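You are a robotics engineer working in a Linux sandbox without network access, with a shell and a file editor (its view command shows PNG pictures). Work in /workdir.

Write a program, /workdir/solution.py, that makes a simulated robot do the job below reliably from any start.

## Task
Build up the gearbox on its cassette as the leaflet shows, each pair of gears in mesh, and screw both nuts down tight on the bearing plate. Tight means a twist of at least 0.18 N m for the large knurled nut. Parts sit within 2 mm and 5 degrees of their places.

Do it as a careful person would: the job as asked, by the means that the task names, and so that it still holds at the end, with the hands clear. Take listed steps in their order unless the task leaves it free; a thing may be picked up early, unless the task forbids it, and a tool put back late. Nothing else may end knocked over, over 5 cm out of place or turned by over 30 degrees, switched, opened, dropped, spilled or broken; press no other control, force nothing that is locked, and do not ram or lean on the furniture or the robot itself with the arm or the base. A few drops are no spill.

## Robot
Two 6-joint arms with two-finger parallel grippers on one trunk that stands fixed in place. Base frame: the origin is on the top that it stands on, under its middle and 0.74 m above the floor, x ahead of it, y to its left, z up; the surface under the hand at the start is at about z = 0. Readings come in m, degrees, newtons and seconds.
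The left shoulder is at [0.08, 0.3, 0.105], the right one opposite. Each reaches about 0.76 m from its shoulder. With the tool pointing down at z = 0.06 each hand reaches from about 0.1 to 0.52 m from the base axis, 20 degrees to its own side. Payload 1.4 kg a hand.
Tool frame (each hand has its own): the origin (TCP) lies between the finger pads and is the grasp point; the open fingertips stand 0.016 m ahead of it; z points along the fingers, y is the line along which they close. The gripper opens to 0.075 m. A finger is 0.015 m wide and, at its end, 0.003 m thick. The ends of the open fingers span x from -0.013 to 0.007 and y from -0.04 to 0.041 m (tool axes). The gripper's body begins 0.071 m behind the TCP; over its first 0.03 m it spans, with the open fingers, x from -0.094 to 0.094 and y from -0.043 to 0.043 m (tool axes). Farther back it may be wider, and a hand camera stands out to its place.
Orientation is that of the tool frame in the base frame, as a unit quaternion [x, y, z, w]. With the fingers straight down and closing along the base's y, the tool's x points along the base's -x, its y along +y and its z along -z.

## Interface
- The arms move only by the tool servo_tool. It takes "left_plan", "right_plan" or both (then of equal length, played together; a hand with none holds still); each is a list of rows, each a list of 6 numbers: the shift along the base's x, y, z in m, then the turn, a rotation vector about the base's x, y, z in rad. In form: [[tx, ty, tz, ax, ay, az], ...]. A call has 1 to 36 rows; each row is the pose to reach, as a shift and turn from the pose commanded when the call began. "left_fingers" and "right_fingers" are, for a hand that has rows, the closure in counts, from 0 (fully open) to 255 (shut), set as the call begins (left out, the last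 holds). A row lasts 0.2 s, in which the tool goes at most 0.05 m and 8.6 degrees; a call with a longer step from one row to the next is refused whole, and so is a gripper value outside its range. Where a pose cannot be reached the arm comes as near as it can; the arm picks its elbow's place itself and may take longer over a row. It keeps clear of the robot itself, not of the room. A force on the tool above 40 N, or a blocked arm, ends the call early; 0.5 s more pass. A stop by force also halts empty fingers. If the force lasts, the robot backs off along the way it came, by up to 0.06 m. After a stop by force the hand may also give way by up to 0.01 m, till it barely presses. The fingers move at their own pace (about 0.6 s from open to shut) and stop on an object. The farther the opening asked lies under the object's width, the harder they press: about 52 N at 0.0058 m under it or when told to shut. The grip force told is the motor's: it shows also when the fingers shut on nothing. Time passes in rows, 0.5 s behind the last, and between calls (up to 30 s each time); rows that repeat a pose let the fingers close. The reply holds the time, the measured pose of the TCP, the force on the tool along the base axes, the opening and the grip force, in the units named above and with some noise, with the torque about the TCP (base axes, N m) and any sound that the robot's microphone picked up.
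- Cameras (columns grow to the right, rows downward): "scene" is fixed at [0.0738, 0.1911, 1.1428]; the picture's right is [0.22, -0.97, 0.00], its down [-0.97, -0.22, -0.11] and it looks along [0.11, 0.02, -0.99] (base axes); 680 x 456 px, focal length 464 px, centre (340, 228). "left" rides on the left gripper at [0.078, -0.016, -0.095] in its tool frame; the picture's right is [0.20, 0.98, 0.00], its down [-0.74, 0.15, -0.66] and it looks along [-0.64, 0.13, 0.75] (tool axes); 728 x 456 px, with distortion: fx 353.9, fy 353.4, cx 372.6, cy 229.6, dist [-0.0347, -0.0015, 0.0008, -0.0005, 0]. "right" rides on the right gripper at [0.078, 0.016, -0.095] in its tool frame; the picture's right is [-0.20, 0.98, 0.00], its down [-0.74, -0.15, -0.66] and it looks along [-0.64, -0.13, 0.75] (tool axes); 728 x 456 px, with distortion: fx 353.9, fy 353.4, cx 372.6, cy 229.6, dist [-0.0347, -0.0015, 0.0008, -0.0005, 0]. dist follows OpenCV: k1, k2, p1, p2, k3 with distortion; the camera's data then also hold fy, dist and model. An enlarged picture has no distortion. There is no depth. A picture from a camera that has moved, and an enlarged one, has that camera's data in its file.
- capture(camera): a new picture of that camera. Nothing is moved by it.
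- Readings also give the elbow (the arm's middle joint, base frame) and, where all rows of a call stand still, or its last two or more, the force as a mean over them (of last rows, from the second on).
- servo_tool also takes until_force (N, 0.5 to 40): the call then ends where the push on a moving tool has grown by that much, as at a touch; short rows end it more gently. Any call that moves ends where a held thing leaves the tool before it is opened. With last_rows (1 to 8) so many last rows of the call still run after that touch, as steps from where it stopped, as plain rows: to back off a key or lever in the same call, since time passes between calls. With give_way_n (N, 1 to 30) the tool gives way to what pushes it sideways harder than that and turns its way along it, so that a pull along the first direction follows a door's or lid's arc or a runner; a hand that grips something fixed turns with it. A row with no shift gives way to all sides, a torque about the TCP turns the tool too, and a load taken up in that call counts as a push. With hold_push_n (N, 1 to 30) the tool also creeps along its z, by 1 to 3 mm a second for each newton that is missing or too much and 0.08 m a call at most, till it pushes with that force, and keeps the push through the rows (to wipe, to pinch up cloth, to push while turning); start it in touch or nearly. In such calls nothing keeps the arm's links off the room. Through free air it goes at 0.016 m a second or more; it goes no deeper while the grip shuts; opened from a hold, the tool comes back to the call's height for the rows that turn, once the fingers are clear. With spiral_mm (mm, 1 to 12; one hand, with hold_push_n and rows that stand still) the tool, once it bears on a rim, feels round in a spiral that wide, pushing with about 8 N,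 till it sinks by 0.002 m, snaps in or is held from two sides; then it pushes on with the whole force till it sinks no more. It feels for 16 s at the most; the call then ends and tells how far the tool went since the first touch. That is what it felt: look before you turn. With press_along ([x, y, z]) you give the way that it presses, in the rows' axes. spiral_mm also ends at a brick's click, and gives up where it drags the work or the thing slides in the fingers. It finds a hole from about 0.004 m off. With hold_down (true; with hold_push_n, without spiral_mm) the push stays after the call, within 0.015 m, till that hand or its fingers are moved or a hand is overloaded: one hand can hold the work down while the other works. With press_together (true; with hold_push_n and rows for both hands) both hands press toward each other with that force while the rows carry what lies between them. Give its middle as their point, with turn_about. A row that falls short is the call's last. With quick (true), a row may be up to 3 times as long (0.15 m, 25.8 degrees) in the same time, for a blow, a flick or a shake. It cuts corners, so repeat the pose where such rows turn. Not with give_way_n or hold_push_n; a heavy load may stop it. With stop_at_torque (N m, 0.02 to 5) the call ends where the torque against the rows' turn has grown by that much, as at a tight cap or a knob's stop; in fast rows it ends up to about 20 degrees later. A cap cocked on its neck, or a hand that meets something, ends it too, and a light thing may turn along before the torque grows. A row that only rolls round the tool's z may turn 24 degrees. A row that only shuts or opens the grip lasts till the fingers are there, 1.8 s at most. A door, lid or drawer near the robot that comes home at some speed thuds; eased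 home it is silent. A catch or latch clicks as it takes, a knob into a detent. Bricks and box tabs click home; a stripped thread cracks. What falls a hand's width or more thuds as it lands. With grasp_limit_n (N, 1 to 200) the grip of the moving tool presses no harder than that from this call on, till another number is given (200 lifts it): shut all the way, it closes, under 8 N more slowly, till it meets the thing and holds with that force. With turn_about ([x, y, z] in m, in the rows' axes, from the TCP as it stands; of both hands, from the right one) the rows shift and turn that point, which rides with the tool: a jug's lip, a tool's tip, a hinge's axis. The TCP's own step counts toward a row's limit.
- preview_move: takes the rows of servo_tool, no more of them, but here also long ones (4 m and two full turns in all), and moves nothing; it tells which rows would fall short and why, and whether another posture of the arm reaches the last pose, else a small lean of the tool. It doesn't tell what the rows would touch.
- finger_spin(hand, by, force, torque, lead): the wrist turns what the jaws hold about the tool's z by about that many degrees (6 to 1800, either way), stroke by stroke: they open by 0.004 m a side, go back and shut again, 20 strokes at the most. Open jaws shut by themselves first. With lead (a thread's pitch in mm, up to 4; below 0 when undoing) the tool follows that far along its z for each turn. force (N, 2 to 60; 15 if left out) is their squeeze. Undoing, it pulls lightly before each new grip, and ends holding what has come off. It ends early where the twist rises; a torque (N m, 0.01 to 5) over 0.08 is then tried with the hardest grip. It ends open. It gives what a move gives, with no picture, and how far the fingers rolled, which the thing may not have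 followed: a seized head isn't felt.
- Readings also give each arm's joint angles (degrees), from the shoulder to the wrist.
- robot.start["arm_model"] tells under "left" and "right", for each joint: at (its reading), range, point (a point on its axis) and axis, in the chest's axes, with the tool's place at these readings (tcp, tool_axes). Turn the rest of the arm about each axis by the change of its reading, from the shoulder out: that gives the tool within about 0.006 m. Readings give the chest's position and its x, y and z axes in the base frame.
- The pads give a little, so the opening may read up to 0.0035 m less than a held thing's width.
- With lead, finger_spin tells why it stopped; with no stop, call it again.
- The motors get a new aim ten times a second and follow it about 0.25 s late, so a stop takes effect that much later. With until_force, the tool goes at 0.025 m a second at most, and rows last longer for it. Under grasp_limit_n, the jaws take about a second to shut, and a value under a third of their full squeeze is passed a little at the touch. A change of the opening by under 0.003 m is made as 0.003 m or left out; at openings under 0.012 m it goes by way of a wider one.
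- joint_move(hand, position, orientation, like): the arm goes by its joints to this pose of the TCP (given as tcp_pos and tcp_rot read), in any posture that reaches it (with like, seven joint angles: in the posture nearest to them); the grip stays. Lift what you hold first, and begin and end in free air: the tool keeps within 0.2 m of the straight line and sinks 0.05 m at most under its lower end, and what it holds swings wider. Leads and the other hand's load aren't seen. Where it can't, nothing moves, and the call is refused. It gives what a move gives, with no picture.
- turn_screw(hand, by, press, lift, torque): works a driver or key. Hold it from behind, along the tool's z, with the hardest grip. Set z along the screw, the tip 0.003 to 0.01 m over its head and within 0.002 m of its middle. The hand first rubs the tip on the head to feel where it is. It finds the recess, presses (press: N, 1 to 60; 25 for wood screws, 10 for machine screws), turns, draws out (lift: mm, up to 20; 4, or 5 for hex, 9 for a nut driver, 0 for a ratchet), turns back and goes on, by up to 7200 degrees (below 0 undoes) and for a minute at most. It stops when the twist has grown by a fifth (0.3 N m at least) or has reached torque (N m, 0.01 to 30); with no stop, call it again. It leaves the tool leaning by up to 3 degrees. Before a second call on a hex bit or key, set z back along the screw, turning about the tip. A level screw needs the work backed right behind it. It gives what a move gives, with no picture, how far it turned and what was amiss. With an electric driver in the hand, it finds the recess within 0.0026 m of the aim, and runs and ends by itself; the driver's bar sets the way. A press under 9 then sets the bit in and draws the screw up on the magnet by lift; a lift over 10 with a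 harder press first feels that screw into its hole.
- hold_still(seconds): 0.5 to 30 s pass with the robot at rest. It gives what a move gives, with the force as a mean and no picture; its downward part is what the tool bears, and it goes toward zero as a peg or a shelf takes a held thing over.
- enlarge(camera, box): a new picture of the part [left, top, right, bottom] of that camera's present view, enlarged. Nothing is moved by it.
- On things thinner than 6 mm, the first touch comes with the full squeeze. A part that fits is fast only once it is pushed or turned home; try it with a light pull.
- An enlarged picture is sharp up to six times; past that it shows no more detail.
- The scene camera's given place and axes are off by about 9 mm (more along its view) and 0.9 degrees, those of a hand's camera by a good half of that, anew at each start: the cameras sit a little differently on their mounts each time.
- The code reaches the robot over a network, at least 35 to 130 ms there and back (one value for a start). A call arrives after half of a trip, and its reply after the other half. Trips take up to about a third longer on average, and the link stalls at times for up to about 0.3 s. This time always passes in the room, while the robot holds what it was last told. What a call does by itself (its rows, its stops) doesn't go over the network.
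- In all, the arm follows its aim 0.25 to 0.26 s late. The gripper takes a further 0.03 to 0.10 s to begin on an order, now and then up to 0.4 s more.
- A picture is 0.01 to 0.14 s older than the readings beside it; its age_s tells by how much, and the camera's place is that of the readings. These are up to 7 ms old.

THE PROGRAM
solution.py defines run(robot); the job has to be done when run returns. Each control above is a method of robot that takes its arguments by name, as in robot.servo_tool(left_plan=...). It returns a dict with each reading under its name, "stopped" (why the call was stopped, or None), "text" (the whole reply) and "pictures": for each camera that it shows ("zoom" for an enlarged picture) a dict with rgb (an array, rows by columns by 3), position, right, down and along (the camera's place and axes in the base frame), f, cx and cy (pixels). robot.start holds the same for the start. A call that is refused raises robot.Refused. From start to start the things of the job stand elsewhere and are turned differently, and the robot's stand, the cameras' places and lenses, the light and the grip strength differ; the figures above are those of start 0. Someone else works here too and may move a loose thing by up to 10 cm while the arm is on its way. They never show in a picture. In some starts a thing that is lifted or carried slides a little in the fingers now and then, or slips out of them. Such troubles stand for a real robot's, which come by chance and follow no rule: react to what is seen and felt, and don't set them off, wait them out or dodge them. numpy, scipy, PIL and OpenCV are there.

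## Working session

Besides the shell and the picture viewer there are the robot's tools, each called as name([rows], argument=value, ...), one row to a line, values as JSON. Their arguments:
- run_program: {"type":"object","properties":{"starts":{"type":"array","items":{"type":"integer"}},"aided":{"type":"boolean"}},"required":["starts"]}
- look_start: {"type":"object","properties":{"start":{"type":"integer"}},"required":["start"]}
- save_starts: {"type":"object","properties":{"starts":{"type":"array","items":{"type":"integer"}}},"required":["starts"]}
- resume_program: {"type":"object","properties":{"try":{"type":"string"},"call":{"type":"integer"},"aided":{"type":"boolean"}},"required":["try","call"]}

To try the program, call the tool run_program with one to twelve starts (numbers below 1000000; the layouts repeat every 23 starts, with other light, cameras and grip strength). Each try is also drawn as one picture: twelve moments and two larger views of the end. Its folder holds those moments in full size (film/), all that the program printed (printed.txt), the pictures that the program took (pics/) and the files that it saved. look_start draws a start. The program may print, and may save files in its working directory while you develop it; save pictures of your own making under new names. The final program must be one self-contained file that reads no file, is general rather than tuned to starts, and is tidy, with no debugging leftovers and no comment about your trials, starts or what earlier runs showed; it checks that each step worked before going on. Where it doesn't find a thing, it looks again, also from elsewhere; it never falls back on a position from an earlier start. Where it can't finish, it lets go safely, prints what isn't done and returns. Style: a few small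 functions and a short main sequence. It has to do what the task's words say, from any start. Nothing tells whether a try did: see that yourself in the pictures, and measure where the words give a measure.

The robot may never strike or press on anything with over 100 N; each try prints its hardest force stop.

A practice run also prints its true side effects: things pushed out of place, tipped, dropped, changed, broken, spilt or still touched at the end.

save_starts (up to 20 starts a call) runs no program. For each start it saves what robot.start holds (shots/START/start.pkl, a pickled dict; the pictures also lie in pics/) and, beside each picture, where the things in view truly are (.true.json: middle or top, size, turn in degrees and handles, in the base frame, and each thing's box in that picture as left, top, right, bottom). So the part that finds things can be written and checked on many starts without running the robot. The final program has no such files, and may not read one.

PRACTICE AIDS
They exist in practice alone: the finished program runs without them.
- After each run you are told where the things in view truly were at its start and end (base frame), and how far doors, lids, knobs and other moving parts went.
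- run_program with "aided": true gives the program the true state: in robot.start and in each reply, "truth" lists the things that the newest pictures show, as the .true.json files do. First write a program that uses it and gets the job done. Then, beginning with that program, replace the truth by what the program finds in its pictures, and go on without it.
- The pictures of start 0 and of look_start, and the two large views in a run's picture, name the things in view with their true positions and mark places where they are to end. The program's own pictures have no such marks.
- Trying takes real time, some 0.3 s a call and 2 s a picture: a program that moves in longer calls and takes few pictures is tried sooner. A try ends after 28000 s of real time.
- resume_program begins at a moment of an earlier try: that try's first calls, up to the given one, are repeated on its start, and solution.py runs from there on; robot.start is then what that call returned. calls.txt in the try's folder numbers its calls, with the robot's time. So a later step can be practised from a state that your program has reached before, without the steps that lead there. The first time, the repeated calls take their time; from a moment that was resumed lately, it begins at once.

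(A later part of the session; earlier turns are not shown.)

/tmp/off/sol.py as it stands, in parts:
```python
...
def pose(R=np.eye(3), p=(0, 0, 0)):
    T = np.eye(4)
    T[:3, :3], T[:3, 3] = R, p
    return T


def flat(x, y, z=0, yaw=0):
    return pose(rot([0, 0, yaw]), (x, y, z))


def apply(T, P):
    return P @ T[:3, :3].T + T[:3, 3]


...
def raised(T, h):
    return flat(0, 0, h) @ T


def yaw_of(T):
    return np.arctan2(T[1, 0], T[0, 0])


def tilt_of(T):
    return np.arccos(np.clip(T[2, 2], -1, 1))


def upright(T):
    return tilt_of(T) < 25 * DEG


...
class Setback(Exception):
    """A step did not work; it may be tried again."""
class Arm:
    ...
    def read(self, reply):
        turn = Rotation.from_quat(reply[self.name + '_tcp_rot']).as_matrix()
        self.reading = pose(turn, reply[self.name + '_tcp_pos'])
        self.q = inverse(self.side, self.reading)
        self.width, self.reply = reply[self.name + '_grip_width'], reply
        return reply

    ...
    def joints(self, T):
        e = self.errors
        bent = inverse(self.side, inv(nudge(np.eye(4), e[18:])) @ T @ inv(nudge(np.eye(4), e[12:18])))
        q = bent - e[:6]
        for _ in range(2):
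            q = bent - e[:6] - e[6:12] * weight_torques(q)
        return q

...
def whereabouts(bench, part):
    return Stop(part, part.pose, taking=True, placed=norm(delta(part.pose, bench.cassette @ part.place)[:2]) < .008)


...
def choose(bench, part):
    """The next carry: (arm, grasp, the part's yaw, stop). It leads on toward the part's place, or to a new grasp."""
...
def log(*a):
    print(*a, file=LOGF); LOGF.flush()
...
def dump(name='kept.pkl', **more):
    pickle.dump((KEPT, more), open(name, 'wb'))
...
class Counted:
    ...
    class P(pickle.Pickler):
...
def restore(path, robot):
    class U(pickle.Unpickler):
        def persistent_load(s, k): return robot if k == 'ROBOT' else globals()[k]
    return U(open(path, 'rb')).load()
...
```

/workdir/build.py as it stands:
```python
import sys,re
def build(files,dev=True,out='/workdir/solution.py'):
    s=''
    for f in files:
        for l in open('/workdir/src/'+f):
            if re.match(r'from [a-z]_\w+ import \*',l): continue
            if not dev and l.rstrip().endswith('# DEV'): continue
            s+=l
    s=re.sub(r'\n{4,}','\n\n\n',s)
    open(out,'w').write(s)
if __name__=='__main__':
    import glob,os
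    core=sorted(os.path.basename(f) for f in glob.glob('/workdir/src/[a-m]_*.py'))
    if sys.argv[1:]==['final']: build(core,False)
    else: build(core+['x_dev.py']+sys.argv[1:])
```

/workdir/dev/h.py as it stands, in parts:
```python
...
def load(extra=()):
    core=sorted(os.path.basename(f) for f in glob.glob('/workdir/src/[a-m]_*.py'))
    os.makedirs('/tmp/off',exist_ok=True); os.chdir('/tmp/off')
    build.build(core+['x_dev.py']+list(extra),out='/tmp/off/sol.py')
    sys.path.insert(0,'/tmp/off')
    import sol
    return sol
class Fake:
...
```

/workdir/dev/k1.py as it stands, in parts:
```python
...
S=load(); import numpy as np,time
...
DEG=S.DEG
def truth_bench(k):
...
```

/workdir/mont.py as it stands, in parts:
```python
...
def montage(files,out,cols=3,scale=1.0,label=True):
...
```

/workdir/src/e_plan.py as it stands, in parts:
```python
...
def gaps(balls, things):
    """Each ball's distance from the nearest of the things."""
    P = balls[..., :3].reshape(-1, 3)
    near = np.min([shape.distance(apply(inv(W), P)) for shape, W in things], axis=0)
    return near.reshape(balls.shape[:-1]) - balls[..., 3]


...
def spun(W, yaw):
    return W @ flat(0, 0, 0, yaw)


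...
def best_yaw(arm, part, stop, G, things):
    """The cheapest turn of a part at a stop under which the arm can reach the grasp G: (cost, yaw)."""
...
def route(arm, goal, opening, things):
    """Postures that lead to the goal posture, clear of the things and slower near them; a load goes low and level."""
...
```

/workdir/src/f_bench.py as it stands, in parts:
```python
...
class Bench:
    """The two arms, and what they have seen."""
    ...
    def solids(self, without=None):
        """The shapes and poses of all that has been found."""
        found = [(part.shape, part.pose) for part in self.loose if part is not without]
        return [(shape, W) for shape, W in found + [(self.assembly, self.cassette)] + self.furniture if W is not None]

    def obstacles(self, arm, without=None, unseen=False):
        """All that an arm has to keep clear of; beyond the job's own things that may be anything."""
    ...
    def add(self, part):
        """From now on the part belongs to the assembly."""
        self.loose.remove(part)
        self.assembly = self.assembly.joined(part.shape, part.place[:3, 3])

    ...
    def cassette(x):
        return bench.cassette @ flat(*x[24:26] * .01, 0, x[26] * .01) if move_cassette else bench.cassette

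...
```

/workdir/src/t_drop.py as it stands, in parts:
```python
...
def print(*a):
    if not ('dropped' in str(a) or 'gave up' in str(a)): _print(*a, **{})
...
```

run_program(starts=[127,128,129,130,131,132,133,134,135,136,137,142])

```text
start 127: the program ran to its end; ended at 1191 s after 633 calls; force stops 0; side effects: none; picture: runs/048_start127/film.png
truly, at the start (base frame, m): ball bearing middle [0.216, 0.391, 0.005], turned 11.0 degrees; ball bearing middle [0.218, 0.259, 0.005], turned -124.0 degrees; input shaft middle [0.472, 0.25, 0.054], turned 38.0 degrees; output shaft middle [0.453, 0.314, 0.059], turned -88.0 degrees; white banded output gear middle [0.443, 0.163, 0.01], turned 71.0 degrees; yellow banded output gear middle [0.115, -0.17, 0.01], turned -26.0 degrees; yellow banded input gear middle [0.383, 0.294, 0.01], turned -118.0 degrees; red banded output gear middle [0.276, -0.181, 0.01], turned 16.0 degrees; red banded input gear middle [0.463, 0.459, 0.01], turned -169.0 degrees; blue banded output gear middle [0.367, -0.085, 0.01], turned -107.0 degrees; blue banded input gear middle [0.313, 0.403, 0.01], turned -174.0 degrees; bearing plate middle [0.463, -0.054, 0.006], turned -92.0 degrees; large knurled nut middle [0.369, 0.533, 0.008], turned -55.0 degrees; large knurled nut middle [0.234, 0.006, 0.008], turned 161.0 degrees; shaft block middle [0.453, 0.341, 0.012], turned -88.0 degrees; gearbox leaflet middle [0.631, 0.158, 0.133], turned -90.0 degrees
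truly, at the end (base frame, m): ball bearing middle [0.312, 0.181, 0.023], turned 172.0 degrees; input shaft middle [0.312, 0.181, 0.063], turned 24.0 degrees; output shaft middle [0.312, 0.135, 0.063], turned -123.0 degrees; white banded output gear middle [0.312, 0.135, 0.04], turned 49.0 degrees; yellow banded output gear middle [0.312, 0.135, 0.059], turned 98.0 degrees; yellow banded input gear middle [0.312, 0.181, 0.059], turned 159.0 degrees; red banded output gear middle [0.312, 0.135, 0.078], turned 36.0 degrees; red banded input gear middle [0.312, 0.181, 0.078], turned 119.0 degrees; blue banded output gear middle [0.312, 0.135, 0.097], turned -83.0 degrees; blue banded input gear middle [0.312, 0.181, 0.097], turned 135.0 degrees; bearing plate middle [0.312, 0.154, 0.113], turned -90.0 degrees; large knurled nut middle [0.312, 0.084, 0.126], turned 158.0 degrees; large knurled nut middle [0.312, 0.224, 0.126], turned 118.0 degrees
nut: the wrist feels a twist of 0.42 N m
nut: the wrist feels a twist of 0.40 N m
All parts are in their places, and both nuts are tight.

start 128: the program ran to its end; ended at 1203 s after 797 calls; force stops 0; side effects: none; picture: runs/048_start128/film.png
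truly, at the start (base frame, m): ball bearing middle [0.12, -0.091, 0.005], turned 42.0 degrees; ball bearing middle [0.369, -0.394, 0.005], turned 79.0 degrees; input shaft middle [0.222, -0.259, 0.054], turned 104.0 degrees; output shaft middle [0.415, -0.249, 0.059], turned -98.0 degrees; white banded output gear middle [0.119, -0.517, 0.01], turned 12.0 degrees; yellow banded output gear middle [0.158, -0.728, 0.01], turned 72.0 degrees; yellow banded input gear middle [0.205, -0.012, 0.01], turned -160.0 degrees; red banded output gear middle [0.151, -0.384, 0.01], turned -61.0 degrees; bearing plate middle [0.307, -0.624, 0.006], turned 127.0 degrees; large knurled nut middle [0.394, -0.308, 0.008], turned -73.0 degrees; large knurled nut middle [0.387, -0.453, 0.008], turned -47.0 degrees; shaft block middle [0.418, -0.222, 0.012], turned -98.0 degrees; fuse panel leaflet middle [0.541, 0.288, 0.133], turned -90.0 degrees; gearbox leaflet middle [0.578, -0.375, 0.133], turned -88.0 degrees; ignition module middle [0.327, 0.098, 0.031], turned -90.0 degrees; ignition holder middle [0.327, 0.098, 0.007], turned -90.0 degrees
truly, at the end (base frame, m): input shaft middle [0.262, -0.369, 0.063], turned 62.0 degrees; output shaft middle [0.262, -0.415, 0.063], turned -134.0 degrees; white banded output gear middle [0.262, -0.415, 0.04], turned -19.0 degrees; yellow banded output gear middle [0.262, -0.415, 0.059], turned 156.0 degrees; red banded output gear middle [0.262, -0.415, 0.078], turned 15.0 degrees; red banded input gear middle [0.262, -0.369, 0.078], turned -146.0 degrees; blue banded output gear middle [0.262, -0.415, 0.097], turned 51.0 degrees; blue banded input gear middle [0.262, -0.369, 0.097], turned -77.0 degrees; bearing plate middle [0.262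, -0.396, 0.113], turned -90.0 degrees; large knurled nut middle [0.262, -0.466, 0.126], turned 141.0 degrees; large knurled nut middle [0.262, -0.326, 0.126], turned -95.0 degrees
blue output gear: the right arm was stopped on its way (stopped in row 3 (right hand): the held thing left the tool; the commanded pose is now the measured one); trying again
nut: the wrist feels a twist of 0.43 N m
nut: the wrist feels a twist of 0.41 N m
All parts are in their places, and both nuts are tight.

start 129: the program ran to its end; ended at 1173 s after 681 calls; force stops 0; side effects: none; picture: runs/048_start129/film.png
truly, at the start (base frame, m): ball bearing middle [0.192, 0.193, 0.005], turned -36.0 degrees; ball bearing middle [0.47, 0.322, 0.005], turned 173.0 degrees; input shaft middle [0.459, 0.438, 0.054], turned -143.0 degrees; output shaft middle [0.4, 0.319, 0.059], turned -86.0 degrees; white banded output gear middle [0.156, 0.108, 0.01], turned 84.0 degrees; yellow banded output gear middle [0.33, -0.195, 0.01], turned -16.0 degrees; yellow banded input gear middle [0.467, 0.181, 0.01], turned 119.0 degrees; red banded output gear middle [0.167, -0.025, 0.01], turned 44.0 degrees; red banded input gear middle [0.324, 0.502, 0.01], turned 105.0 degrees; blue banded output gear middle [0.262, -0.003, 0.01], turned -25.0 degrees; blue banded input gear middle [0.287, 0.414, 0.01], turned 59.0 degrees; bearing plate middle [0.23, -0.195, 0.006], turned -91.0 degrees; large knurled nut middle [0.362, -0.02, 0.008], turned -26.0 degrees; large knurled nut middle [0.486, 0.011, 0.008], turned -46.0 degrees; shaft block middle [0.398, 0.346, 0.012], turned -86.0 degrees; gearbox leaflet middle [0.631, 0.143, 0.133], turned -90.0 degrees
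truly, at the end (base frame, m): ball bearing middle [0.312, 0.181, 0.023], turned -65.0 degrees; ball bearing middle [0.312, 0.135, 0.023], turned 179.0 degrees; input shaft middle [0.312, 0.181, 0.063], turned 168.0 degrees; output shaft middle [0.312, 0.135, 0.063], turned -118.0 degrees; white banded output gear middle [0.312, 0.135, 0.04], turned 69.0 degrees; yellow banded output gear middle [0.312, 0.135, 0.059], turned 47.0 degrees; yellow banded input gear middle [0.312, 0.181, 0.059], turned 56.0 degrees; red banded output gear middle [0.312, 0.135, 0.078], turned 79.0 degrees; red banded input gear middle [0.312, 0.181, 0.078], turned 34.0 degrees; blue banded output gear middle [0.312, 0.135, 0.097], turned -6.0 degrees; blue banded input gear middle [0.312, 0.181, 0.097], turned 4.0 degrees; bearing plate middle [0.312, 0.154, 0.113], turned -90.0 degrees; large knurled nut middle [0.312, 0.224, 0.126], turned -51.0 degrees; large knurled nut middle [0.312, 0.084, 0.126], turned -116.0 degrees
nut: the wrist feels a twist of 0.40 N m
nut: the wrist feels a twist of 0.50 N m
All parts are in their places, and both nuts are tight.

start 130: the program ran to its end; ended at 1219 s after 882 calls; force stops 0; side effects: none; picture: runs/048_start130/film.png
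truly, at the start (base frame, m): ball bearing middle [0.259, 0.512, 0.005], turned 12.0 degrees; input shaft middle [0.238, 0.294, 0.054], turned 143.0 degrees; output shaft middle [0.469, 0.323, 0.059], turned -99.0 degrees; white banded output gear middle [0.46, 0.234, 0.01], turned 159.0 degrees; yellow banded output gear middle [0.291, -0.212, 0.01], turned 142.0 degrees; yellow banded input gear middle [0.316, 0.315, 0.01], turned 168.0 degrees; red banded output gear middle [0.173, -0.144, 0.01], turned 91.0 degrees; red banded input gear middle [0.508, 0.484, 0.01], turned 147.0 degrees; blue banded output gear middle [0.248, 0.0, 0.01], turned -102.0 degrees; blue banded input gear middle [0.441, 0.087, 0.01], turned 4.0 degrees; bearing plate middle [0.396, -0.016, 0.006], turned 171.0 degrees; large knurled nut middle [0.481, -0.129, 0.008], turned -105.0 degrees; large knurled nut middle [0.359, -0.119, 0.008], turned -10.0 degrees; shaft block middle [0.473, 0.35, 0.012], turned -99.0 degrees; gearbox leaflet middle [0.631, 0.158, 0.133], turned -90.0 degrees; blue relay middle [0.294, 0.608, 0.022], turned -90.0 degrees
truly, at the end (base frame, m): ball bearing middle [0.312, 0.181, 0.023], turned 79.0 degrees; input shaft middle [0.312, 0.181, 0.063], turned 134.0 degrees; output shaft middle [0.312, 0.135, 0.063], turned -137.0 degrees; white banded output gear middle [0.312, 0.135, 0.04], turned 104.0 degrees; yellow banded output gear middle [0.312, 0.135, 0.059], turned -153.0 degrees; yellow banded input gear middle [0.312, 0.181, 0.059], turned 82.0 degrees; red banded output gear middle [0.312, 0.135, 0.078], turned 133.0 degrees; red banded input gear middle [0.312, 0.181, 0.078], turned 56.0 degrees; blue banded output gear middle [0.312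, 0.135, 0.097], turned -67.0 degrees; blue banded input gear middle [0.312, 0.181, 0.097], turned 17.0 degrees; bearing plate middle [0.312, 0.154, 0.113], turned -90.0 degrees; large knurled nut middle [0.312, 0.084, 0.126], turned -156.0 degrees; large knurled nut middle [0.312, 0.224, 0.126], turned -11.0 degrees
nut: the wrist feels a twist of 0.35 N m
nut: the wrist feels a twist of 0.33 N m
All parts are in their places, and both nuts are tight.

start 131: the program ran to its end; ended at 1360 s after 864 calls; force stops 0; side effects: none; picture: runs/048_start131/film.png
truly, at the start (base frame, m): ball bearing middle [0.4, 0.086, 0.005], turned -53.0 degrees; input shaft middle [0.009, -0.169, 0.054], turned 59.0 degrees; output shaft middle [0.383, -0.19, 0.059], turned -80.0 degrees; white banded output gear middle [0.161, -0.318, 0.01], turned 99.0 degrees; yellow banded output gear middle [0.195, -0.635, 0.01], turned 162.0 degrees; yellow banded input gear middle [0.335, -0.044, 0.01], turned 175.0 degrees; red banded input gear middle [0.249, -0.121, 0.01], turned 116.0 degrees; blue banded output gear middle [0.298, -0.681, 0.01], turned -47.0 degrees; blue banded input gear middle [0.164, -0.176, 0.01], turned 94.0 degrees; bearing plate middle [0.332, -0.514, 0.006], turned 33.0 degrees; large knurled nut middle [0.379, -0.373, 0.008], turned 54.0 degrees; large knurled nut middle [0.024, -0.418, 0.008], turned -45.0 degrees; ignition module middle [0.327, 0.198, 0.031], turned -90.0 degrees; ignition holder middle [0.327, 0.198, 0.007], turned -90.0 degrees; shaft block middle [0.378, -0.164, 0.012], turned -80.0 degrees; fuse panel leaflet middle [0.541, 0.388, 0.133], turned -90.0 degrees
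truly, at the end (base frame, m): ball bearing middle [0.262, -0.315, 0.023], turned 24.0 degrees; input shaft middle [0.262, -0.269, 0.063], turned -98.0 degrees; output shaft middle [0.262, -0.315, 0.063], turned -104.0 degrees; white banded output gear middle [0.262, -0.315, 0.04], turned 97.0 degrees; yellow banded output gear middle [0.262, -0.315, 0.059], turned -122.0 degrees; red banded output gear middle [0.262, -0.315, 0.078], turned -47.0 degrees; blue banded output gear middle [0.262, -0.315, 0.097], turned 14.0 degrees; blue banded input gear middle [0.262, -0.269, 0.097], turned 76.0 degrees; bearing plate middle [0.262, -0.295, 0.113], turned -90.0 degrees; large knurled nut middle [0.262, -0.226, 0.126], turned 63.0 degrees; large knurled nut middle [0.262, -0.366, 0.126], turned 35.0 degrees
white output gear: no free way for the right arm; trying again
nut: the wrist feels a twist of 0.07 N m
nut: the wrist feels a twist of 0.44 N m
nut: the wrist feels a twist of 0.47 N m
All parts are in their places, and both nuts are tight.

start 132: the program ran to its end; ended at 1108 s after 666 calls; force stops 0; side effects: none; picture: runs/048_start132/film.png
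truly, at the start (base frame, m): ball bearing middle [0.228, 0.431, 0.005], turned 19.0 degrees; ball bearing middle [0.294, 0.27, 0.005], turned -43.0 degrees; input shaft middle [0.182, 0.256, 0.054], turned -157.0 degrees; output shaft middle [0.406, 0.285, 0.059], turned -85.0 degrees; white banded output gear middle [0.309, -0.037, 0.01], turned -55.0 degrees; yellow banded output gear middle [0.246, -0.147, 0.01], turned 52.0 degrees; yellow banded input gear middle [0.407, 0.136, 0.01], turned 65.0 degrees; red banded output gear middle [0.091, -0.071, 0.01], turned -60.0 degrees; red banded input gear middle [0.213, 0.318, 0.01], turned 96.0 degrees; blue banded output gear middle [0.259, -0.236, 0.01], turned -89.0 degrees; blue banded input gear middle [0.114, 0.106, 0.01], turned 67.0 degrees; bearing plate middle [0.396, -0.086, 0.006], turned -88.0 degrees; large knurled nut middle [0.337, 0.141, 0.008], turned 139.0 degrees; large knurled nut middle [0.178, -0.057, 0.008], turned 122.0 degrees; shaft block middle [0.404, 0.312, 0.012], turned -85.0 degrees; gearbox leaflet middle [0.557, 0.079, 0.133], turned -92.0 degrees
truly, at the end (base frame, m): input shaft middle [0.262, 0.131, 0.063], turned 158.0 degrees; output shaft middle [0.262, 0.085, 0.063], turned -121.0 degrees; white banded output gear middle [0.262, 0.085, 0.04], turned -101.0 degrees; yellow banded output gear middle [0.262, 0.085, 0.059], turned 56.0 degrees; yellow banded input gear middle [0.262, 0.131, 0.059], turned 21.0 degrees; red banded output gear middle [0.262, 0.085, 0.078], turned -99.0 degrees; red banded input gear middle [0.262, 0.131, 0.078], turned 5.0 degrees; blue banded output gear middle [0.262, 0.085, 0.097], turned -72.0 degrees; blue banded input gear middle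 [0.262, 0.131, 0.097], turned 95.0 degrees; bearing plate middle [0.262, 0.104, 0.113], turned -90.0 degrees; large knurled nut middle [0.262, 0.174, 0.126], turned -21.0 degrees; large knurled nut middle [0.262, 0.034, 0.126], turned 84.0 degrees
red input gear: the part is not where it was; trying again
nut: the wrist feels a twist of 0.48 N m
nut: the wrist feels a twist of 0.54 N m
All parts are in their places, and both nuts are tight.

start 133: the program ran to its end; ended at 1217 s after 712 calls; force stops 0; side effects: none; picture: runs/048_start133/film.png
truly, at the start (base frame, m): ball bearing middle [0.419, -0.262, 0.005], turned -48.0 degrees; ball bearing middle [0.311, -0.097, 0.005], turned 45.0 degrees; input shaft middle [0.49, -0.282, 0.054], turned -169.0 degrees; output shaft middle [0.463, -0.095, 0.059], turned -88.0 degrees; white banded output gear middle [0.383, -0.404, 0.01], turned -89.0 degrees; yellow banded output gear middle [0.2, -0.276, 0.01], turned 111.0 degrees; yellow banded input gear middle [0.247, -0.08, 0.01], turned -89.0 degrees; red banded output gear middle [0.146, -0.452, 0.01], turned -36.0 degrees; red banded input gear middle [0.328, 0.116, 0.01], turned 8.0 degrees; blue banded output gear middle [0.174, -0.542, 0.01], turned 149.0 degrees; blue banded input gear middle [0.14, -0.082, 0.01], turned -101.0 degrees; bearing plate middle [0.355, -0.545, 0.006], turned 60.0 degrees; large knurled nut middle [0.126, -0.208, 0.008], turned -28.0 degrees; large knurled nut middle [0.42, -0.186, 0.008], turned 46.0 degrees; ignition module middle [0.377, 0.248, 0.031], turned -90.0 degrees; ignition holder middle [0.377, 0.248, 0.007], turned -90.0 degrees
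truly, at the end (base frame, m): ball bearing middle [0.312, -0.219, 0.023], turned -127.0 degrees; input shaft middle [0.312, -0.219, 0.063], turned -157.0 degrees; output shaft middle [0.312, -0.265, 0.063], turned -102.0 degrees; white banded output gear middle [0.312, -0.265, 0.04], turned 13.0 degrees; yellow banded output gear middle [0.312, -0.265, 0.059], turned 149.0 degrees; yellow banded input gear middle [0.312, -0.219, 0.059], turned -54.0 degrees; red banded output gear middle [0.312, -0.265, 0.078], turned 63.0 degrees; red banded input gear middle [0.312, -0.219, 0.078], turned 3.0 degrees; blue banded output gear middle [0.312, -0.265, 0.097], turned -127.0 degrees; blue banded input gear middle [0.313, -0.219, 0.097], turned -169.0 degrees; bearing plate middle [0.312, -0.246, 0.113], turned -90.0 degrees; large knurled nut middle [0.312, -0.176, 0.126], turned -88.0 degrees; large knurled nut middle [0.312, -0.316, 0.126], turned 24.0 degrees
bearing: the part is not where it was; trying again
nut: the wrist feels a twist of 0.42 N m
nut: the wrist feels a twist of 0.10 N m
nut: the wrist feels a twist of 0.36 N m
All parts are in their places, and both nuts are tight.

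start 134: the program ran to its end; ended at 1133 s after 657 calls; force stops 0; side effects: none; picture: runs/048_start134/film.png
truly, at the start (base frame, m): ball bearing middle [0.475, 0.241, 0.005], turned 103.0 degrees; input shaft middle [0.294, 0.408, 0.054], turned -177.0 degrees; output shaft middle [0.431, 0.332, 0.059], turned -95.0 degrees; white banded output gear middle [0.377, 0.007, 0.01], turned -172.0 degrees; yellow banded output gear middle [0.265, -0.22, 0.01], turned -91.0 degrees; yellow banded input gear middle [0.443, 0.133, 0.01], turned 108.0 degrees; red banded output gear middle [0.102, -0.049, 0.01], turned -24.0 degrees; red banded input gear middle [0.321, 0.471, 0.01], turned -179.0 degrees; blue banded output gear middle [0.176, 0.167, 0.01], turned -163.0 degrees; blue banded input gear middle [0.219, 0.447, 0.01], turned -103.0 degrees; bearing plate middle [0.375, -0.17, 0.006], turned -78.0 degrees; large knurled nut middle [0.274, 0.307, 0.008], turned 43.0 degrees; large knurled nut middle [0.185, 0.056, 0.008], turned -26.0 degrees; shaft block middle [0.433, 0.359, 0.012], turned -95.0 degrees; gearbox leaflet middle [0.627, 0.18, 0.133], turned -86.0 degrees; blue relay middle [0.294, 0.608, 0.022], turned -90.0 degrees
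truly, at the end (base frame, m): ball bearing middle [0.312, 0.181, 0.023], turned 169.0 degrees; input shaft middle [0.312, 0.181, 0.063], turned 143.0 degrees; output shaft middle [0.312, 0.135, 0.063], turned -135.0 degrees; white banded output gear middle [0.312, 0.135, 0.04], turned 145.0 degrees; yellow banded output gear middle [0.312, 0.135, 0.059], turned -7.0 degrees; yellow banded input gear middle [0.312, 0.181, 0.059], turned 86.0 degrees; red banded output gear middle [0.312, 0.135, 0.078], turned 29.0 degrees; red banded input gear middle [0.312, 0.181, 0.078], turned 111.0 degrees; blue banded output gear middle [0.312, 0.135, 0.097], turned -164.0 degrees; blue banded input gear middle [0.313, 0.181, 0.097], turned -167.0 degrees; bearing plate middle [0.312, 0.154, 0.113], turned -90.0 degrees; large knurled nut middle [0.312, 0.084, 0.126], turned -69.0 degrees; large knurled nut middle [0.312, 0.224, 0.126], turned -46.0 degrees
bearing: the part is not where it was; trying again
yellow output gear: the left arm was stopped on its way (stopped in row 4 (left hand): the held thing left the tool; the commanded pose is now the measured one); trying again
nut: the wrist feels a twist of 0.40 N m
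nut: the wrist feels a twist of 0.40 N m
All parts are in their places, and both nuts are tight.

start 135: the program ran to its end; ended at 1300 s after 672 calls; force stops 0; side effects: none; picture: runs/048_start135/film.png
truly, at the start (base frame, m): ball bearing middle [0.354, 0.496, 0.005], turned 67.0 degrees; ball bearing middle [0.146, 0.089, 0.005], turned -94.0 degrees; input shaft middle [0.44, 0.318, 0.054], turned 131.0 degrees; output shaft middle [0.415, 0.198, 0.059], turned -102.0 degrees; white banded output gear middle [0.335, -0.114, 0.01], turned -95.0 degrees; yellow banded output gear middle [0.341, -0.283, 0.01], turned 163.0 degrees; yellow banded input gear middle [0.423, 0.408, 0.01], turned 69.0 degrees; red banded output gear middle [0.192, 0.017, 0.01], turned -43.0 degrees; red banded input gear middle [0.25, 0.255, 0.01], turned -23.0 degrees; blue banded output gear middle [0.197, -0.073, 0.01], turned -118.0 degrees; blue banded input gear middle [0.295, 0.331, 0.01], turned 102.0 degrees; bearing plate middle [0.452, 0.034, 0.006], turned -58.0 degrees; large knurled nut middle [0.204, 0.34, 0.008], turned 140.0 degrees; large knurled nut middle [0.196, 0.103, 0.008], turned 99.0 degrees; shaft block middle [0.42, 0.225, 0.012], turned -102.0 degrees; gearbox leaflet middle [0.631, 0.108, 0.133], turned -90.0 degrees
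truly, at the end (base frame, m): ball bearing middle [0.312, 0.085, 0.023], turned 113.0 degrees; input shaft middle [0.312, 0.131, 0.063], turned 93.0 degrees; output shaft middle [0.312, 0.085, 0.063], turned -127.0 degrees; white banded output gear middle [0.312, 0.085, 0.04], turned -108.0 degrees; yellow banded output gear middle [0.312, 0.085, 0.059], turned -138.0 degrees; yellow banded input gear middle [0.312, 0.131, 0.059], turned -31.0 degrees; red banded output gear middle [0.312, 0.085, 0.078], turned -18.0 degrees; blue banded output gear middle [0.312, 0.085, 0.097], turned -82.0 degrees; blue banded input gear middle [0.312, 0.131, 0.097], turned 59.0 degrees; bearing plate middle [0.312, 0.104, 0.113], turned -90.0 degrees; large knurled nut middle [0.312, 0.034, 0.126], turned -24.0 degrees; large knurled nut middle [0.312, 0.174, 0.126], turned 58.0 degrees
input shaft: no grasp was found; trying again
nut: the wrist feels a twist of 0.39 N m
nut: the wrist feels a twist of 0.35 N m
All parts are in their places, and both nuts are tight.

start 136: the program ran to its end; ended at 1189 s after 674 calls; force stops 0; side effects: none; picture: runs/048_start136/film.png
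truly, at the start (base frame, m): ball bearing middle [0.428, -0.232, 0.005], turned -87.0 degrees; ball bearing middle [0.417, -0.139, 0.005], turned -19.0 degrees; input shaft middle [0.35, 0.088, 0.054], turned -149.0 degrees; output shaft middle [0.467, -0.045, 0.059], turned -84.0 degrees; white banded output gear middle [0.434, -0.599, 0.01], turned 10.0 degrees; yellow banded output gear middle [0.19, -0.401, 0.01], turned 122.0 degrees; yellow banded input gear middle [0.134, -0.108, 0.01], turned -73.0 degrees; red banded output gear middle [0.441, -0.505, 0.01], turned -22.0 degrees; red banded input gear middle [0.167, -0.218, 0.01], turned 96.0 degrees; blue banded output gear middle [0.218, -0.621, 0.01], turned -161.0 degrees; bearing plate middle [0.374, -0.403, 0.006], turned 15.0 degrees; large knurled nut middle [0.235, -0.03, 0.008], turned 134.0 degrees; large knurled nut middle [0.357, -0.087, 0.008], turned -65.0 degrees; ignition module middle [0.377, 0.248, 0.031], turned -90.0 degrees; ignition holder middle [0.377, 0.248, 0.007], turned -90.0 degrees; flasher relay middle [0.294, 0.268, 0.026], turned -90.0 degrees
truly, at the end (base frame, m): output shaft middle [0.312, -0.265, 0.063], turned -108.0 degrees; white banded output gear middle [0.312, -0.265, 0.04], turned 135.0 degrees; yellow banded output gear middle [0.312, -0.265, 0.059], turned -163.0 degrees; red banded output gear middle [0.312, -0.265, 0.078], turned 17.0 degrees; blue banded output gear middle [0.312, -0.265, 0.097], turned -97.0 degrees; blue banded input gear middle [0.312, -0.219, 0.097], turned 117.0 degrees; bearing plate middle [0.312, -0.245, 0.113], turned -90.0 degrees; large knurled nut middle [0.312, -0.176, 0.126], turned 36.0 degrees; large knurled nut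 middle [0.312, -0.316, 0.126], turned -163.0 degrees
bearing: the part is not where it was; trying again
nut: the wrist feels a twist of 0.05 N m
nut: the wrist feels a twist of 0.37 N m
nut: the wrist feels a twist of 0.32 N m
All parts are in their places, and both nuts are tight.

start 137: the program ran to its end; ended at 1356 s after 792 calls; force stops 0; side effects: none; picture: runs/048_start137/film.png
truly, at the start (base frame, m): ball bearing middle [0.256, 0.295, 0.005], turned 170.0 degrees; ball bearing middle [0.466, 0.207, 0.005], turned -147.0 degrees; input shaft middle [0.443, 0.142, 0.054], turned -38.0 degrees; output shaft middle [0.437, 0.316, 0.059], turned -86.0 degrees; white banded output gear middle [0.306, -0.059, 0.01], turned 5.0 degrees; yellow banded output gear middle [0.146, -0.078, 0.01], turned -50.0 degrees; yellow banded input gear middle [0.261, 0.465, 0.01], turned 86.0 degrees; red banded output gear middle [0.151, 0.11, 0.01], turned -174.0 degrees; red banded input gear middle [0.386, 0.239, 0.01], turned 166.0 degrees; blue banded input gear middle [0.176, 0.268, 0.01], turned -16.0 degrees; bearing plate middle [0.396, -0.201, 0.006], turned -96.0 degrees; large knurled nut middle [0.383, -0.08, 0.008], turned 31.0 degrees; shaft block middle [0.436, 0.343, 0.012], turned -86.0 degrees; gearbox leaflet middle [0.616, 0.163, 0.133], turned -88.0 degrees; blue relay middle [0.294, 0.608, 0.022], turned -90.0 degrees; ignition module middle [0.377, 0.648, 0.031], turned -90.0 degrees
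truly, at the end (base frame, m): ball bearing middle [0.312, 0.181, 0.023], turned -176.0 degrees; input shaft middle [0.312, 0.181, 0.063], turned -29.0 degrees; output shaft middle [0.312, 0.135, 0.063], turned -121.0 degrees; white banded output gear middle [0.312, 0.135, 0.04], turned -16.0 degrees; yellow banded output gear middle [0.312, 0.135, 0.059], turned -1.0 degrees; yellow banded input gear middle [0.312, 0.181, 0.059], turned -29.0 degrees; red banded output gear middle [0.312, 0.135, 0.078], turned -140.0 degrees; red banded input gear middle [0.312, 0.181, 0.078], turned 142.0 degrees; blue banded output gear middle [0.312, 0.135, 0.097], turned 35.0 degrees; blue banded input gear middle [0.312, 0.181, 0.097], turned -78.0 degrees; bearing plate middle [0.312, 0.154, 0.113], turned -90.0 degrees; large knurled nut middle [0.312, 0.224, 0.126], turned -4.0 degrees; large knurled nut middle [0.312, 0.084, 0.126], turned 122.0 degrees
white output gear: the part is not where it was; trying again
nut: the wrist feels a twist of 0.34 N m
nut: the wrist feels a twist of 0.44 N m
All parts are in their places, and both nuts are tight.

start 142: the program ran to its end; ended at 1131 s after 803 calls; force stops 0; side effects: none; picture: runs/048_start142/film.png
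truly, at the start (base frame, m): ball bearing middle [0.358, 0.217, 0.005], turned -7.0 degrees; ball bearing middle [0.414, 0.233, 0.005], turned -93.0 degrees; input shaft middle [0.233, 0.351, 0.012], turned -91.0 degrees; output shaft middle [0.337, 0.28, 0.059], turned -90.0 degrees; white banded output gear middle [0.414, -0.022, 0.01], turned -77.0 degrees; yellow banded output gear middle [0.125, -0.181, 0.01], turned 135.0 degrees; yellow banded input gear middle [0.109, 0.176, 0.01], turned 94.0 degrees; red banded output gear middle [0.34, -0.222, 0.01], turned 9.0 degrees; blue banded output gear middle [0.395, -0.129, 0.01], turned 140.0 degrees; blue banded input gear middle [0.12, 0.021, 0.01], turned -51.0 degrees; bearing plate middle [0.227, -0.23, 0.006], turned -95.0 degrees; large knurled nut middle [0.445, 0.141, 0.008], turned 56.0 degrees; large knurled nut middle [0.416, 0.31, 0.008], turned -167.0 degrees; shaft block middle [0.337, 0.307, 0.012], turned -90.0 degrees; gearbox leaflet middle [0.581, 0.108, 0.133], turned -90.0 degrees; blue relay middle [0.244, 0.558, 0.022], turned -90.0 degrees
truly, at the end (base frame, m): ball bearing middle [0.262, 0.131, 0.023], turned -22.0 degrees; ball bearing middle [0.262, 0.085, 0.023], turned -51.0 degrees; input shaft middle [0.262, 0.131, 0.063], turned 100.0 degrees; output shaft middle [0.262, 0.085, 0.063], turned -125.0 degrees; white banded output gear middle [0.262, 0.085, 0.04], turned -110.0 degrees; yellow banded output gear middle [0.262, 0.085, 0.059], turned -170.0 degrees; red banded output gear middle [0.262, 0.085, 0.078], turned 57.0 degrees; blue banded output gear middle [0.262, 0.085, 0.097], turned 153.0 degrees; blue banded input gear middle [0.262, 0.131, 0.097], turned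 -22.0 degrees; bearing plate middle [0.262, 0.104, 0.113], turned -90.0 degrees; large knurled nut middle [0.262, 0.034, 0.126], turned -54.0 degrees; large knurled nut middle [0.262, 0.174, 0.126], turned 89.0 degrees
nut: the wrist feels a twist of 0.38 N m
nut: the wrist feels a twist of 0.41 N m
All parts are in their places, and both nuts are tight.
```

```bash
cd /workdir && rm -rf old/src_048; cp -r src old/src_048; cp solution.py old/solution_048.py; python3 - <<'E'
import glob,mont,cv2
ims=[]
for r in sorted(glob.glob('runs/048_*')):
    fs=sorted(glob.glob(r+'/pics/*_zoom.png'),key=lambda f:int(f.split('/')[-1].split('_')[0]))
    im=cv2.imread(fs[-2]); cv2.putText(im,r[9:],(6,30),0,1,(0,255,255),2); ims.append(im)
mont.montage(ims,'view/n1.png',4,.5)
E
cat dev/k1.py
```

```text
# offline kinematic walk through all layouts: choose + routes
from h import *
S=load(); import numpy as np,time
from numpy.linalg import inv,norm
DEG=S.DEG
def truth_bench(k):
    b=S.Bench(Fake(k)); pool=list(TRUTH[k]); lf=[x for x in pool if x['name']=='gearbox leaflet']
    L=S.flat(*lf[0]['centre'][:2],0,lf[0]['yaw']*DEG); K=L@S.flat(0,-.319)
    KS=json.load(open('/workdir/dev/cass.json')) if os.path.exists('/workdir/dev/cass.json') else {}
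    if str(k) in KS: K=S.flat(*KS[str(k)][:2],0,KS[str(k)][2]*DEG)
    b.cassette=K; b.span=[K[1,3]]; b.surveyed=True; b.arms.sort(key=lambda a:-a.side*K[1,3])
    b.furniture=[(S.LEAFLET,L@S.flat(0,-.0965)@S.LEANING)]+[(S.BLOCK,S.flat(*x['centre'][:2],0,x['yaw']*DEG)) for x in pool if x['name']=='shaft block']
    for p in b.loose:
        t=[t for t in pool if all(w in t['name'].split() for w in p.name.split()) and not(p.name=='bearing' and 'plate' in t['name'])]
        if t:
            t=t[0]; pool.remove(t); p.pose=S.flat(*t['centre'][:2],t['foot_top_z'][0],t['yaw']*DEG)@S.flat(-.004*(p.name=='plate'),0); b.span.append(p.pose[1,3])
            if 'shaft' in p.name and t['foot_top_z'][1]<.05: p.pose=S.flat(*t['centre'][:2],0,t['yaw']*DEG)@p.shape.rests[1]
    for a in b.arms: a.sightings=[0]*20; a.goal=S.PARK
    return b
if __name__=='__main__':
  for k in map(int,sys.argv[1:]):
    b=truth_bench(k); out=[]; t0=time.time()
    def go(arm,T,op):
        q=T if T.ndim==1 else arm.joints(T); n=len(S.route(arm,q,op,b.obstacles(arm))); arm.goal=q; return n
    for p in list(b.loose):
        o=''
        try:
            while p.pose is not None:
                arm,G,yaw,stop=S.choose(b,p); st=S.whereabouts(b,p)
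                o+='%s%d'%('' if arm is b.arms[0] else 'X',round(np.arccos(-G[2,2])/DEG))
                go(arm,S.raised(S.spun(st.pose,yaw)@G,st.lift),st.opening); arm.load=(p,inv(G))
                y=S.best_yaw(arm,p,stop,G,b.obstacles(arm))[1]
                go(arm,S.raised(S.spun(stop.pose,y),stop.lift)@G,p.width); arm.load=None; p.pose=stop.pose
                if stop.placed:
                    if p.name=='nut': o+='s%d'%round(-stop.swing[0]/DEG)
                    break
                o+='>'
            else: o='?'
        except S.Setback as e: o+='#'+str(e)[:12]; b.arms[0].load=b.arms[1].load=None
        out.append(o); b.add(p)
    try: go(b.arms[0],S.PARK,0)
    except S.Setback: out.append('#park')
    print(k,b.cassette[:2,3],' '.join('%3s'%o for o in out),round(time.time()-t0),flush=True)
```

View /workdir/view/n1.png

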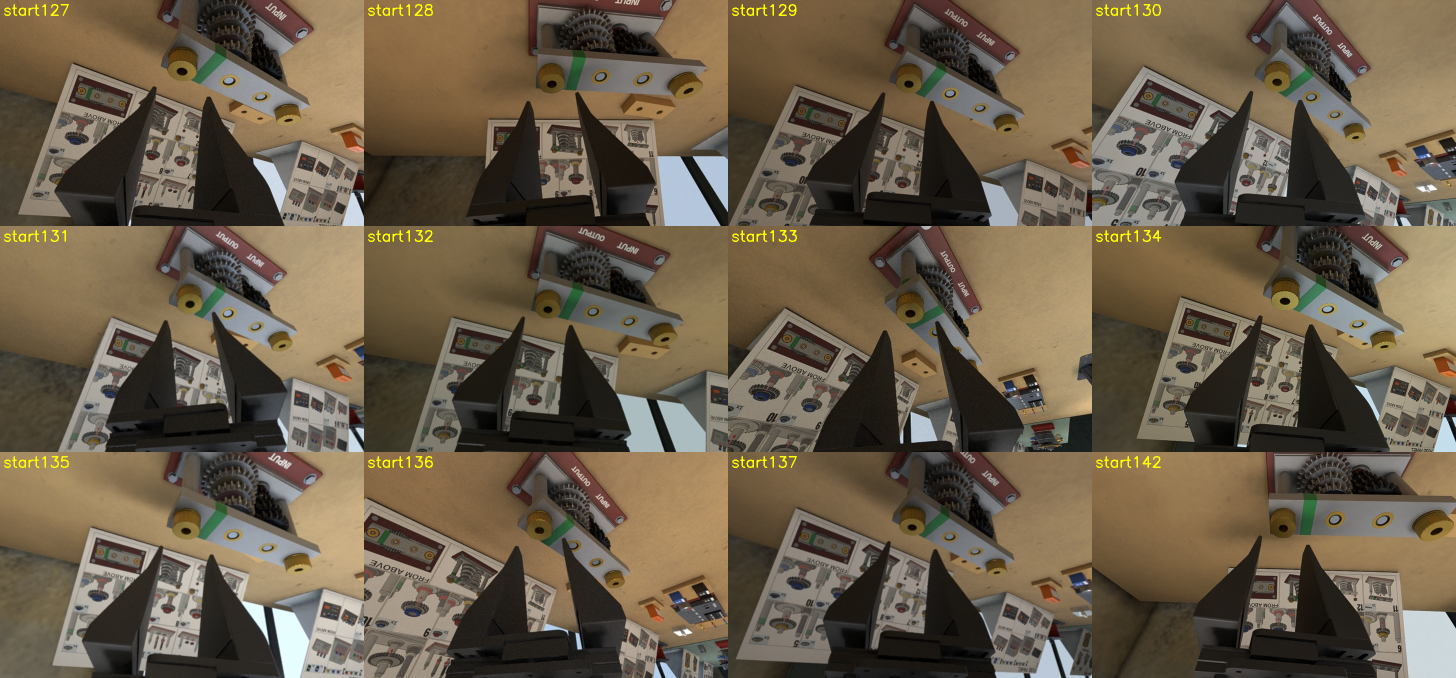

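```bash
cd /workdir/dev && cat > k3.py <<'E'
# planner stress test on reshuffled layouts
from k1 import *
from multiprocessing import Pool
cv2.setNumThreads(1)
REAL=[truth_bench(k) for k in range(23)]
def gap(p,W,things):
    hull=S.apply(W,p.shape.hull()); return S.gaps(np.c_[hull,0*hull[:,0]],things).min()
def shuffled(seed):
    rng=np.random.default_rng(seed); k=seed%23; b=truth_bench(k); K=b.cassette
    peers=[r for r in REAL if abs(r.cassette[1,3]-K[1,3])<.16 and abs(r.cassette[0,3]-K[0,3])<.1]
    b.span=[K[1,3]]; movers=[i for i,p in enumerate(b.parts) if p.name!='output shaft']
    for i in movers: b.parts[i].pose=None
    for i in rng.permutation(movers):
        p=b.parts[i]
        for _ in range(2000):
            r=peers[rng.integers(len(peers))]; W=r.parts[i].pose
            if W is None or W[2,3]>.004 and S.upright(W): continue
            xy=W[:2,3]+(K-r.cassette)[:2,3]*rng.integers(2)+rng.normal(0,.025,2)
            V=S.flat(*xy,0,rng.uniform(0,6.3) if p.name!='plate' else S.yaw_of(W)+rng.normal(0,.3))@(np.eye(4) if S.upright(W) else p.shape.rests[1])
            near=min(norm(xy-[.06,s*.3]) for s in (1,-1))
            if near<.095 or near>.54 or xy[0]<0 or abs(xy[1]-K[1,3])>.45: continue
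            if gap(p,V,b.solids())>.02 and gap(p,V,[(S.STAND,np.eye(4))])>.02: p.pose=V; b.span.append(xy[1]); break
    return b
def walk(b):
    out=[]
    def go(arm,T,op):
        q=T if T.ndim==1 else arm.joints(T); n=len(S.route(arm,q,op,b.obstacles(arm))); arm.goal=q; return n
    fails=[]
    for p in list(b.loose):
        o=''; home=p.pose
        for a in b.arms: a.mishaps=[]
        for tries in range(4):
          try:
            while p.pose is not None:
                arm,G,yaw,stop=S.choose(b,p); st=S.whereabouts(b,p)
                o+='%s%d'%('' if arm is b.arms[0] else 'X',round(np.arccos(-G[2,2])/DEG))
                go(arm,S.raised(S.spun(st.pose,yaw)@G,st.lift),st.opening); arm.load=(p,inv(G))
                y=S.best_yaw(arm,p,stop,G,b.obstacles(arm))[1]
                go(arm,S.raised(S.spun(stop.pose,y),stop.lift)@G,p.width); arm.load=None; home=p.pose=stop.pose
                if stop.placed: break
                o+='>'; p.set_downs+=1
                if p.set_downs>5: raise S.Setback('loop')
            else: o='?'
            break
          except S.Setback as e:
            o+='#'+str(e)[3:8]; p.pose=home
            for a in b.arms: a.load=None; a.mishaps.append(a.goal)
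        else: fails.append((p.name,home[:2,3].round(3),round(S.tilt_of(home)/DEG)))
        out.append(o); b.add(p)
    return out,fails
def job(seed):
    t0=time.time(); b=shuffled(seed); out,fails=walk(b)
    print(seed,b.cassette[:2,3],' '.join(out),round(time.time()-t0),'FAIL %s'%fails if fails else '',flush=True)
if __name__=='__main__':
  if len(sys.argv)==1:
    for k,b in enumerate(REAL):
        ps=[p for p in b.parts if p.pose is not None and p.name!='output shaft']
        f=lambda th:round(1e3*min(gap(p,p.pose,th(p)) for p in ps))
        print(k,b.cassette[:2,3],len(ps),'parts',f(lambda p:[(q.shape,q.pose) for q in ps if q is not p]),'cass',f(lambda p:[(S.CASSETTE,b.cassette)]),'leaf',f(lambda p:b.furniture[:1]),'block',f(lambda p:b.furniture[1:] or b.furniture),'stand',f(lambda p:[(S.STAND,np.eye(4))]),'reach',np.round([g(min(norm(p.pose[:2,3]-[.06,s*.3]) for s in (1,-1)) for p in ps) for g in (min,max)],3))
  else:
    with Pool(2) as P: P.map(job,range(int(sys.argv[1]),int(sys.argv[2])),1)
E
export OMP_NUM_THREADS=1 OPENBLAS_NUM_THREADS=1; python3 k3.py
```

```text
Traceback (most recent call last):
  File "/workdir/dev/k3.py", line 5, in <module>
    REAL=[truth_bench(k) for k in range(23)]
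          ~~~~~~~~~~~^^^
  File "/workdir/dev/k1.py", line 8, in truth_bench
    L=S.flat(*lf[0]['centre'][:2],0,lf[0]['yaw']*DEG); K=L@S.flat(0,-.319)
              ~~^^^
IndexError: list index out of range
```

```bash
cd /workdir/dev && python3 - <<'E'
import pickle,os
T=pickle.load(open('truths.pkl','rb'))
print({k:(len(T[k]),any(x['name']=='gearbox leaflet' for x in T[k])) for k in T}); print(os.path.exists('cass.json') and open('cass.json').read())
E
sed -i "s/^REAL=.*/KS=[k for k in range(23) if any(x['name']=='gearbox leaflet' for x in TRUTH[k])]; REAL=[truth_bench(k) for k in KS]/; s/k=seed%23;/k=KS[seed%len(KS)];/" k3.py; export OMP_NUM_THREADS=1 OPENBLAS_NUM_THREADS=1; python3 k3.py
```

```text
{0: (17, True), 1: (16, True), 2: (16, True), 3: (18, True), 4: (16, True), 5: (18, True), 6: (16, True), 7: (16, True), 8: (16, False), 9: (18, True), 10: (16, False), 11: (17, True), 12: (16, True), 13: (17, True), 14: (18, True), 15: (17, True), 16: (17, True), 17: (16, True), 18: (16, False), 19: (16, True), 20: (16, True), 21: (16, False), 22: (16, True)}
False
0 [0.3  0.23] 13 parts 49 cass 0 leaf 42 block 38 stand 48 reach [0.15 0.52]
1 [0.31 0.23] 13 parts 26 cass 0 leaf 29 block 25 stand 79 reach [0.15 0.49]
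2 [0.32 0.05] 12 parts 45 cass 0 leaf 36 block 43 stand 46 reach [0.1  0.45]
3 [0.29 0.23] 13 parts 26 cass 0 leaf 30 block 31 stand 48 reach [0.15 0.51]
4 [0.26 0.11] 12 parts 26 cass 33 leaf 27 block 22 stand 7 reach [0.13 0.45]
5 [0.28 0.19] 13 parts 37 cass 7 leaf 39 block 35 stand 35 reach [0.1  0.46]
6 [0.31 0.12] 11 parts 29 cass 36 leaf 28 block 27 stand 61 reach [0.17 0.43]
7 [0.31 0.11] 13 parts 41 cass 11 leaf 57 block 35 stand 67 reach [0.13 0.45]
8 [0.31 0.14] 13 parts 40 cass 12 leaf 22 block 24 stand 30 reach [0.15 0.51]
9 [0.28 0.17] 13 parts 43 cass 28 leaf 26 block 31 stand 44 reach [0.11 0.45]
10 [0.31 0.16] 13 parts 43 cass 29 leaf 49 block 25 stand 5 reach [0.14 0.47]
11 [ 0.26 -0.39] 12 parts 33 cass 24 leaf 72 block 24 stand 25 reach [0.13 0.44]
12 [0.31 0.14] 13 parts 42 cass 22 leaf 36 block 32 stand 74 reach [0.17 0.52]
13 [0.31 0.16] 13 parts 41 cass 36 leaf 40 block 30 stand 67 reach [0.18 0.48]
14 [ 0.24 -0.21] 11 parts 52 cass 0 leaf 54 block 55 stand 3 reach [0.1  0.45]
15 [0.24 0.09] 13 parts 30 cass 4 leaf 35 block 76 stand 39 reach [0.13 0.4 ]
16 [0.31 0.16] 13 parts 32 cass 21 leaf 35 block 53 stand 36 reach [0.18 0.51]
17 [0.31 0.11] 13 parts 23 cass 29 leaf 21 block 28 stand 81 reach [0.15 0.47]
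18 [0.3  0.15] 12 parts 22 cass 19 leaf 30 block 37 stand 54 reach [0.12 0.51]
```

```bash
cd /workdir/dev && cat > mk_layouts.py <<'E'
from h import *
S=load(); out={}
for run in sorted(glob.glob('/workdir/runs/0[34]*_start*')):
    n=int(run.split('start')[1])
    try:
        calls=[l.split()[3] for l in open(run+'/log.txt') if l.startswith('===== bearing')]
        b=S.restore(run+'/state_%s.pkl'%calls[0],Fake(n))
    except Exception as e: continue
    if len(b.loose)==14 and all(p.pose is not None for p in b.loose) and run.split('/')[-1][:3] in('033','034','035','036','038','039','040','041','042'):
        out[n%23]=dict(run=run.split('/')[-1],K=b.cassette,poses=[p.pose for p in b.parts],furn=[('LEAFLET' if s is S.LEAFLET else 'BLOCK' if s is S.BLOCK else 'BACKDROP',W) for s,W in b.furniture])
print({k:(v['run'],[f[0][:2] for f in v['furn']]) for k,v in sorted(out.items())})
pickle.dump(out,open('/workdir/dev/surveyed.pkl','wb'))
E
python3 mk_layouts.py
python3 - <<'E'
s=open('k3.py').read()
a=s.index('KS=['); e=s.index('\n',a)
s=s[:a]+'''SV=pickle.load(open('/workdir/dev/surveyed.pkl','rb'))
def truth_bench(k):
    b=S.Bench(Fake(k)); v=SV[k]; K=b.cassette=v['K']; b.surveyed=True; b.arms.sort(key=lambda a:-a.side*K[1,3])
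    b.furniture=[(getattr(S,n),W) for n,W in v['furn']]
    for p,W in zip(b.parts,v['poses']): p.pose=W
    b.span=[K[1,3]]+[W[1,3] for W in v['poses']]
    for a in b.arms: a.sightings=[0]*20; a.goal=S.PARK
    return b
KS=sorted(SV); REAL=[truth_bench(k) for k in KS]'''+s[e:]
s=s.replace("for k,b in enumerate(REAL)","for k,b in zip(KS,REAL)")
open('k3.py','w').write(s)
E
export OMP_NUM_THREADS=1 OPENBLAS_NUM_THREADS=1; python3 k3.py
```

```text
Traceback (most recent call last):
  File "/workdir/dev/mk_layouts.py", line 10, in <module>
    out[n%23]=dict(run=run.split('/')[-1],K=b.cassette,poses=[p.pose for p in b.parts],furn=[('LEAFLET' if s is S.LEAFLET else 'BLOCK' if s is S.BLOCK else 'BACKDROP',W) for s,W in b.furniture])
                                                                              ^^^^^^^
AttributeError: 'Bench' object has no attribute 'parts'. Did you mean: 'arms'?
Traceback (most recent call last):
  File "/workdir/dev/k3.py", line 5, in <module>
    SV=pickle.load(open('/workdir/dev/surveyed.pkl','rb'))
                   ~~~~^^^^^^^^^^^^^^^^^^^^^^^^^^^^^^^^^^
FileNotFoundError: [Errno 2] No such file or directory: '/workdir/dev/surveyed.pkl'
```

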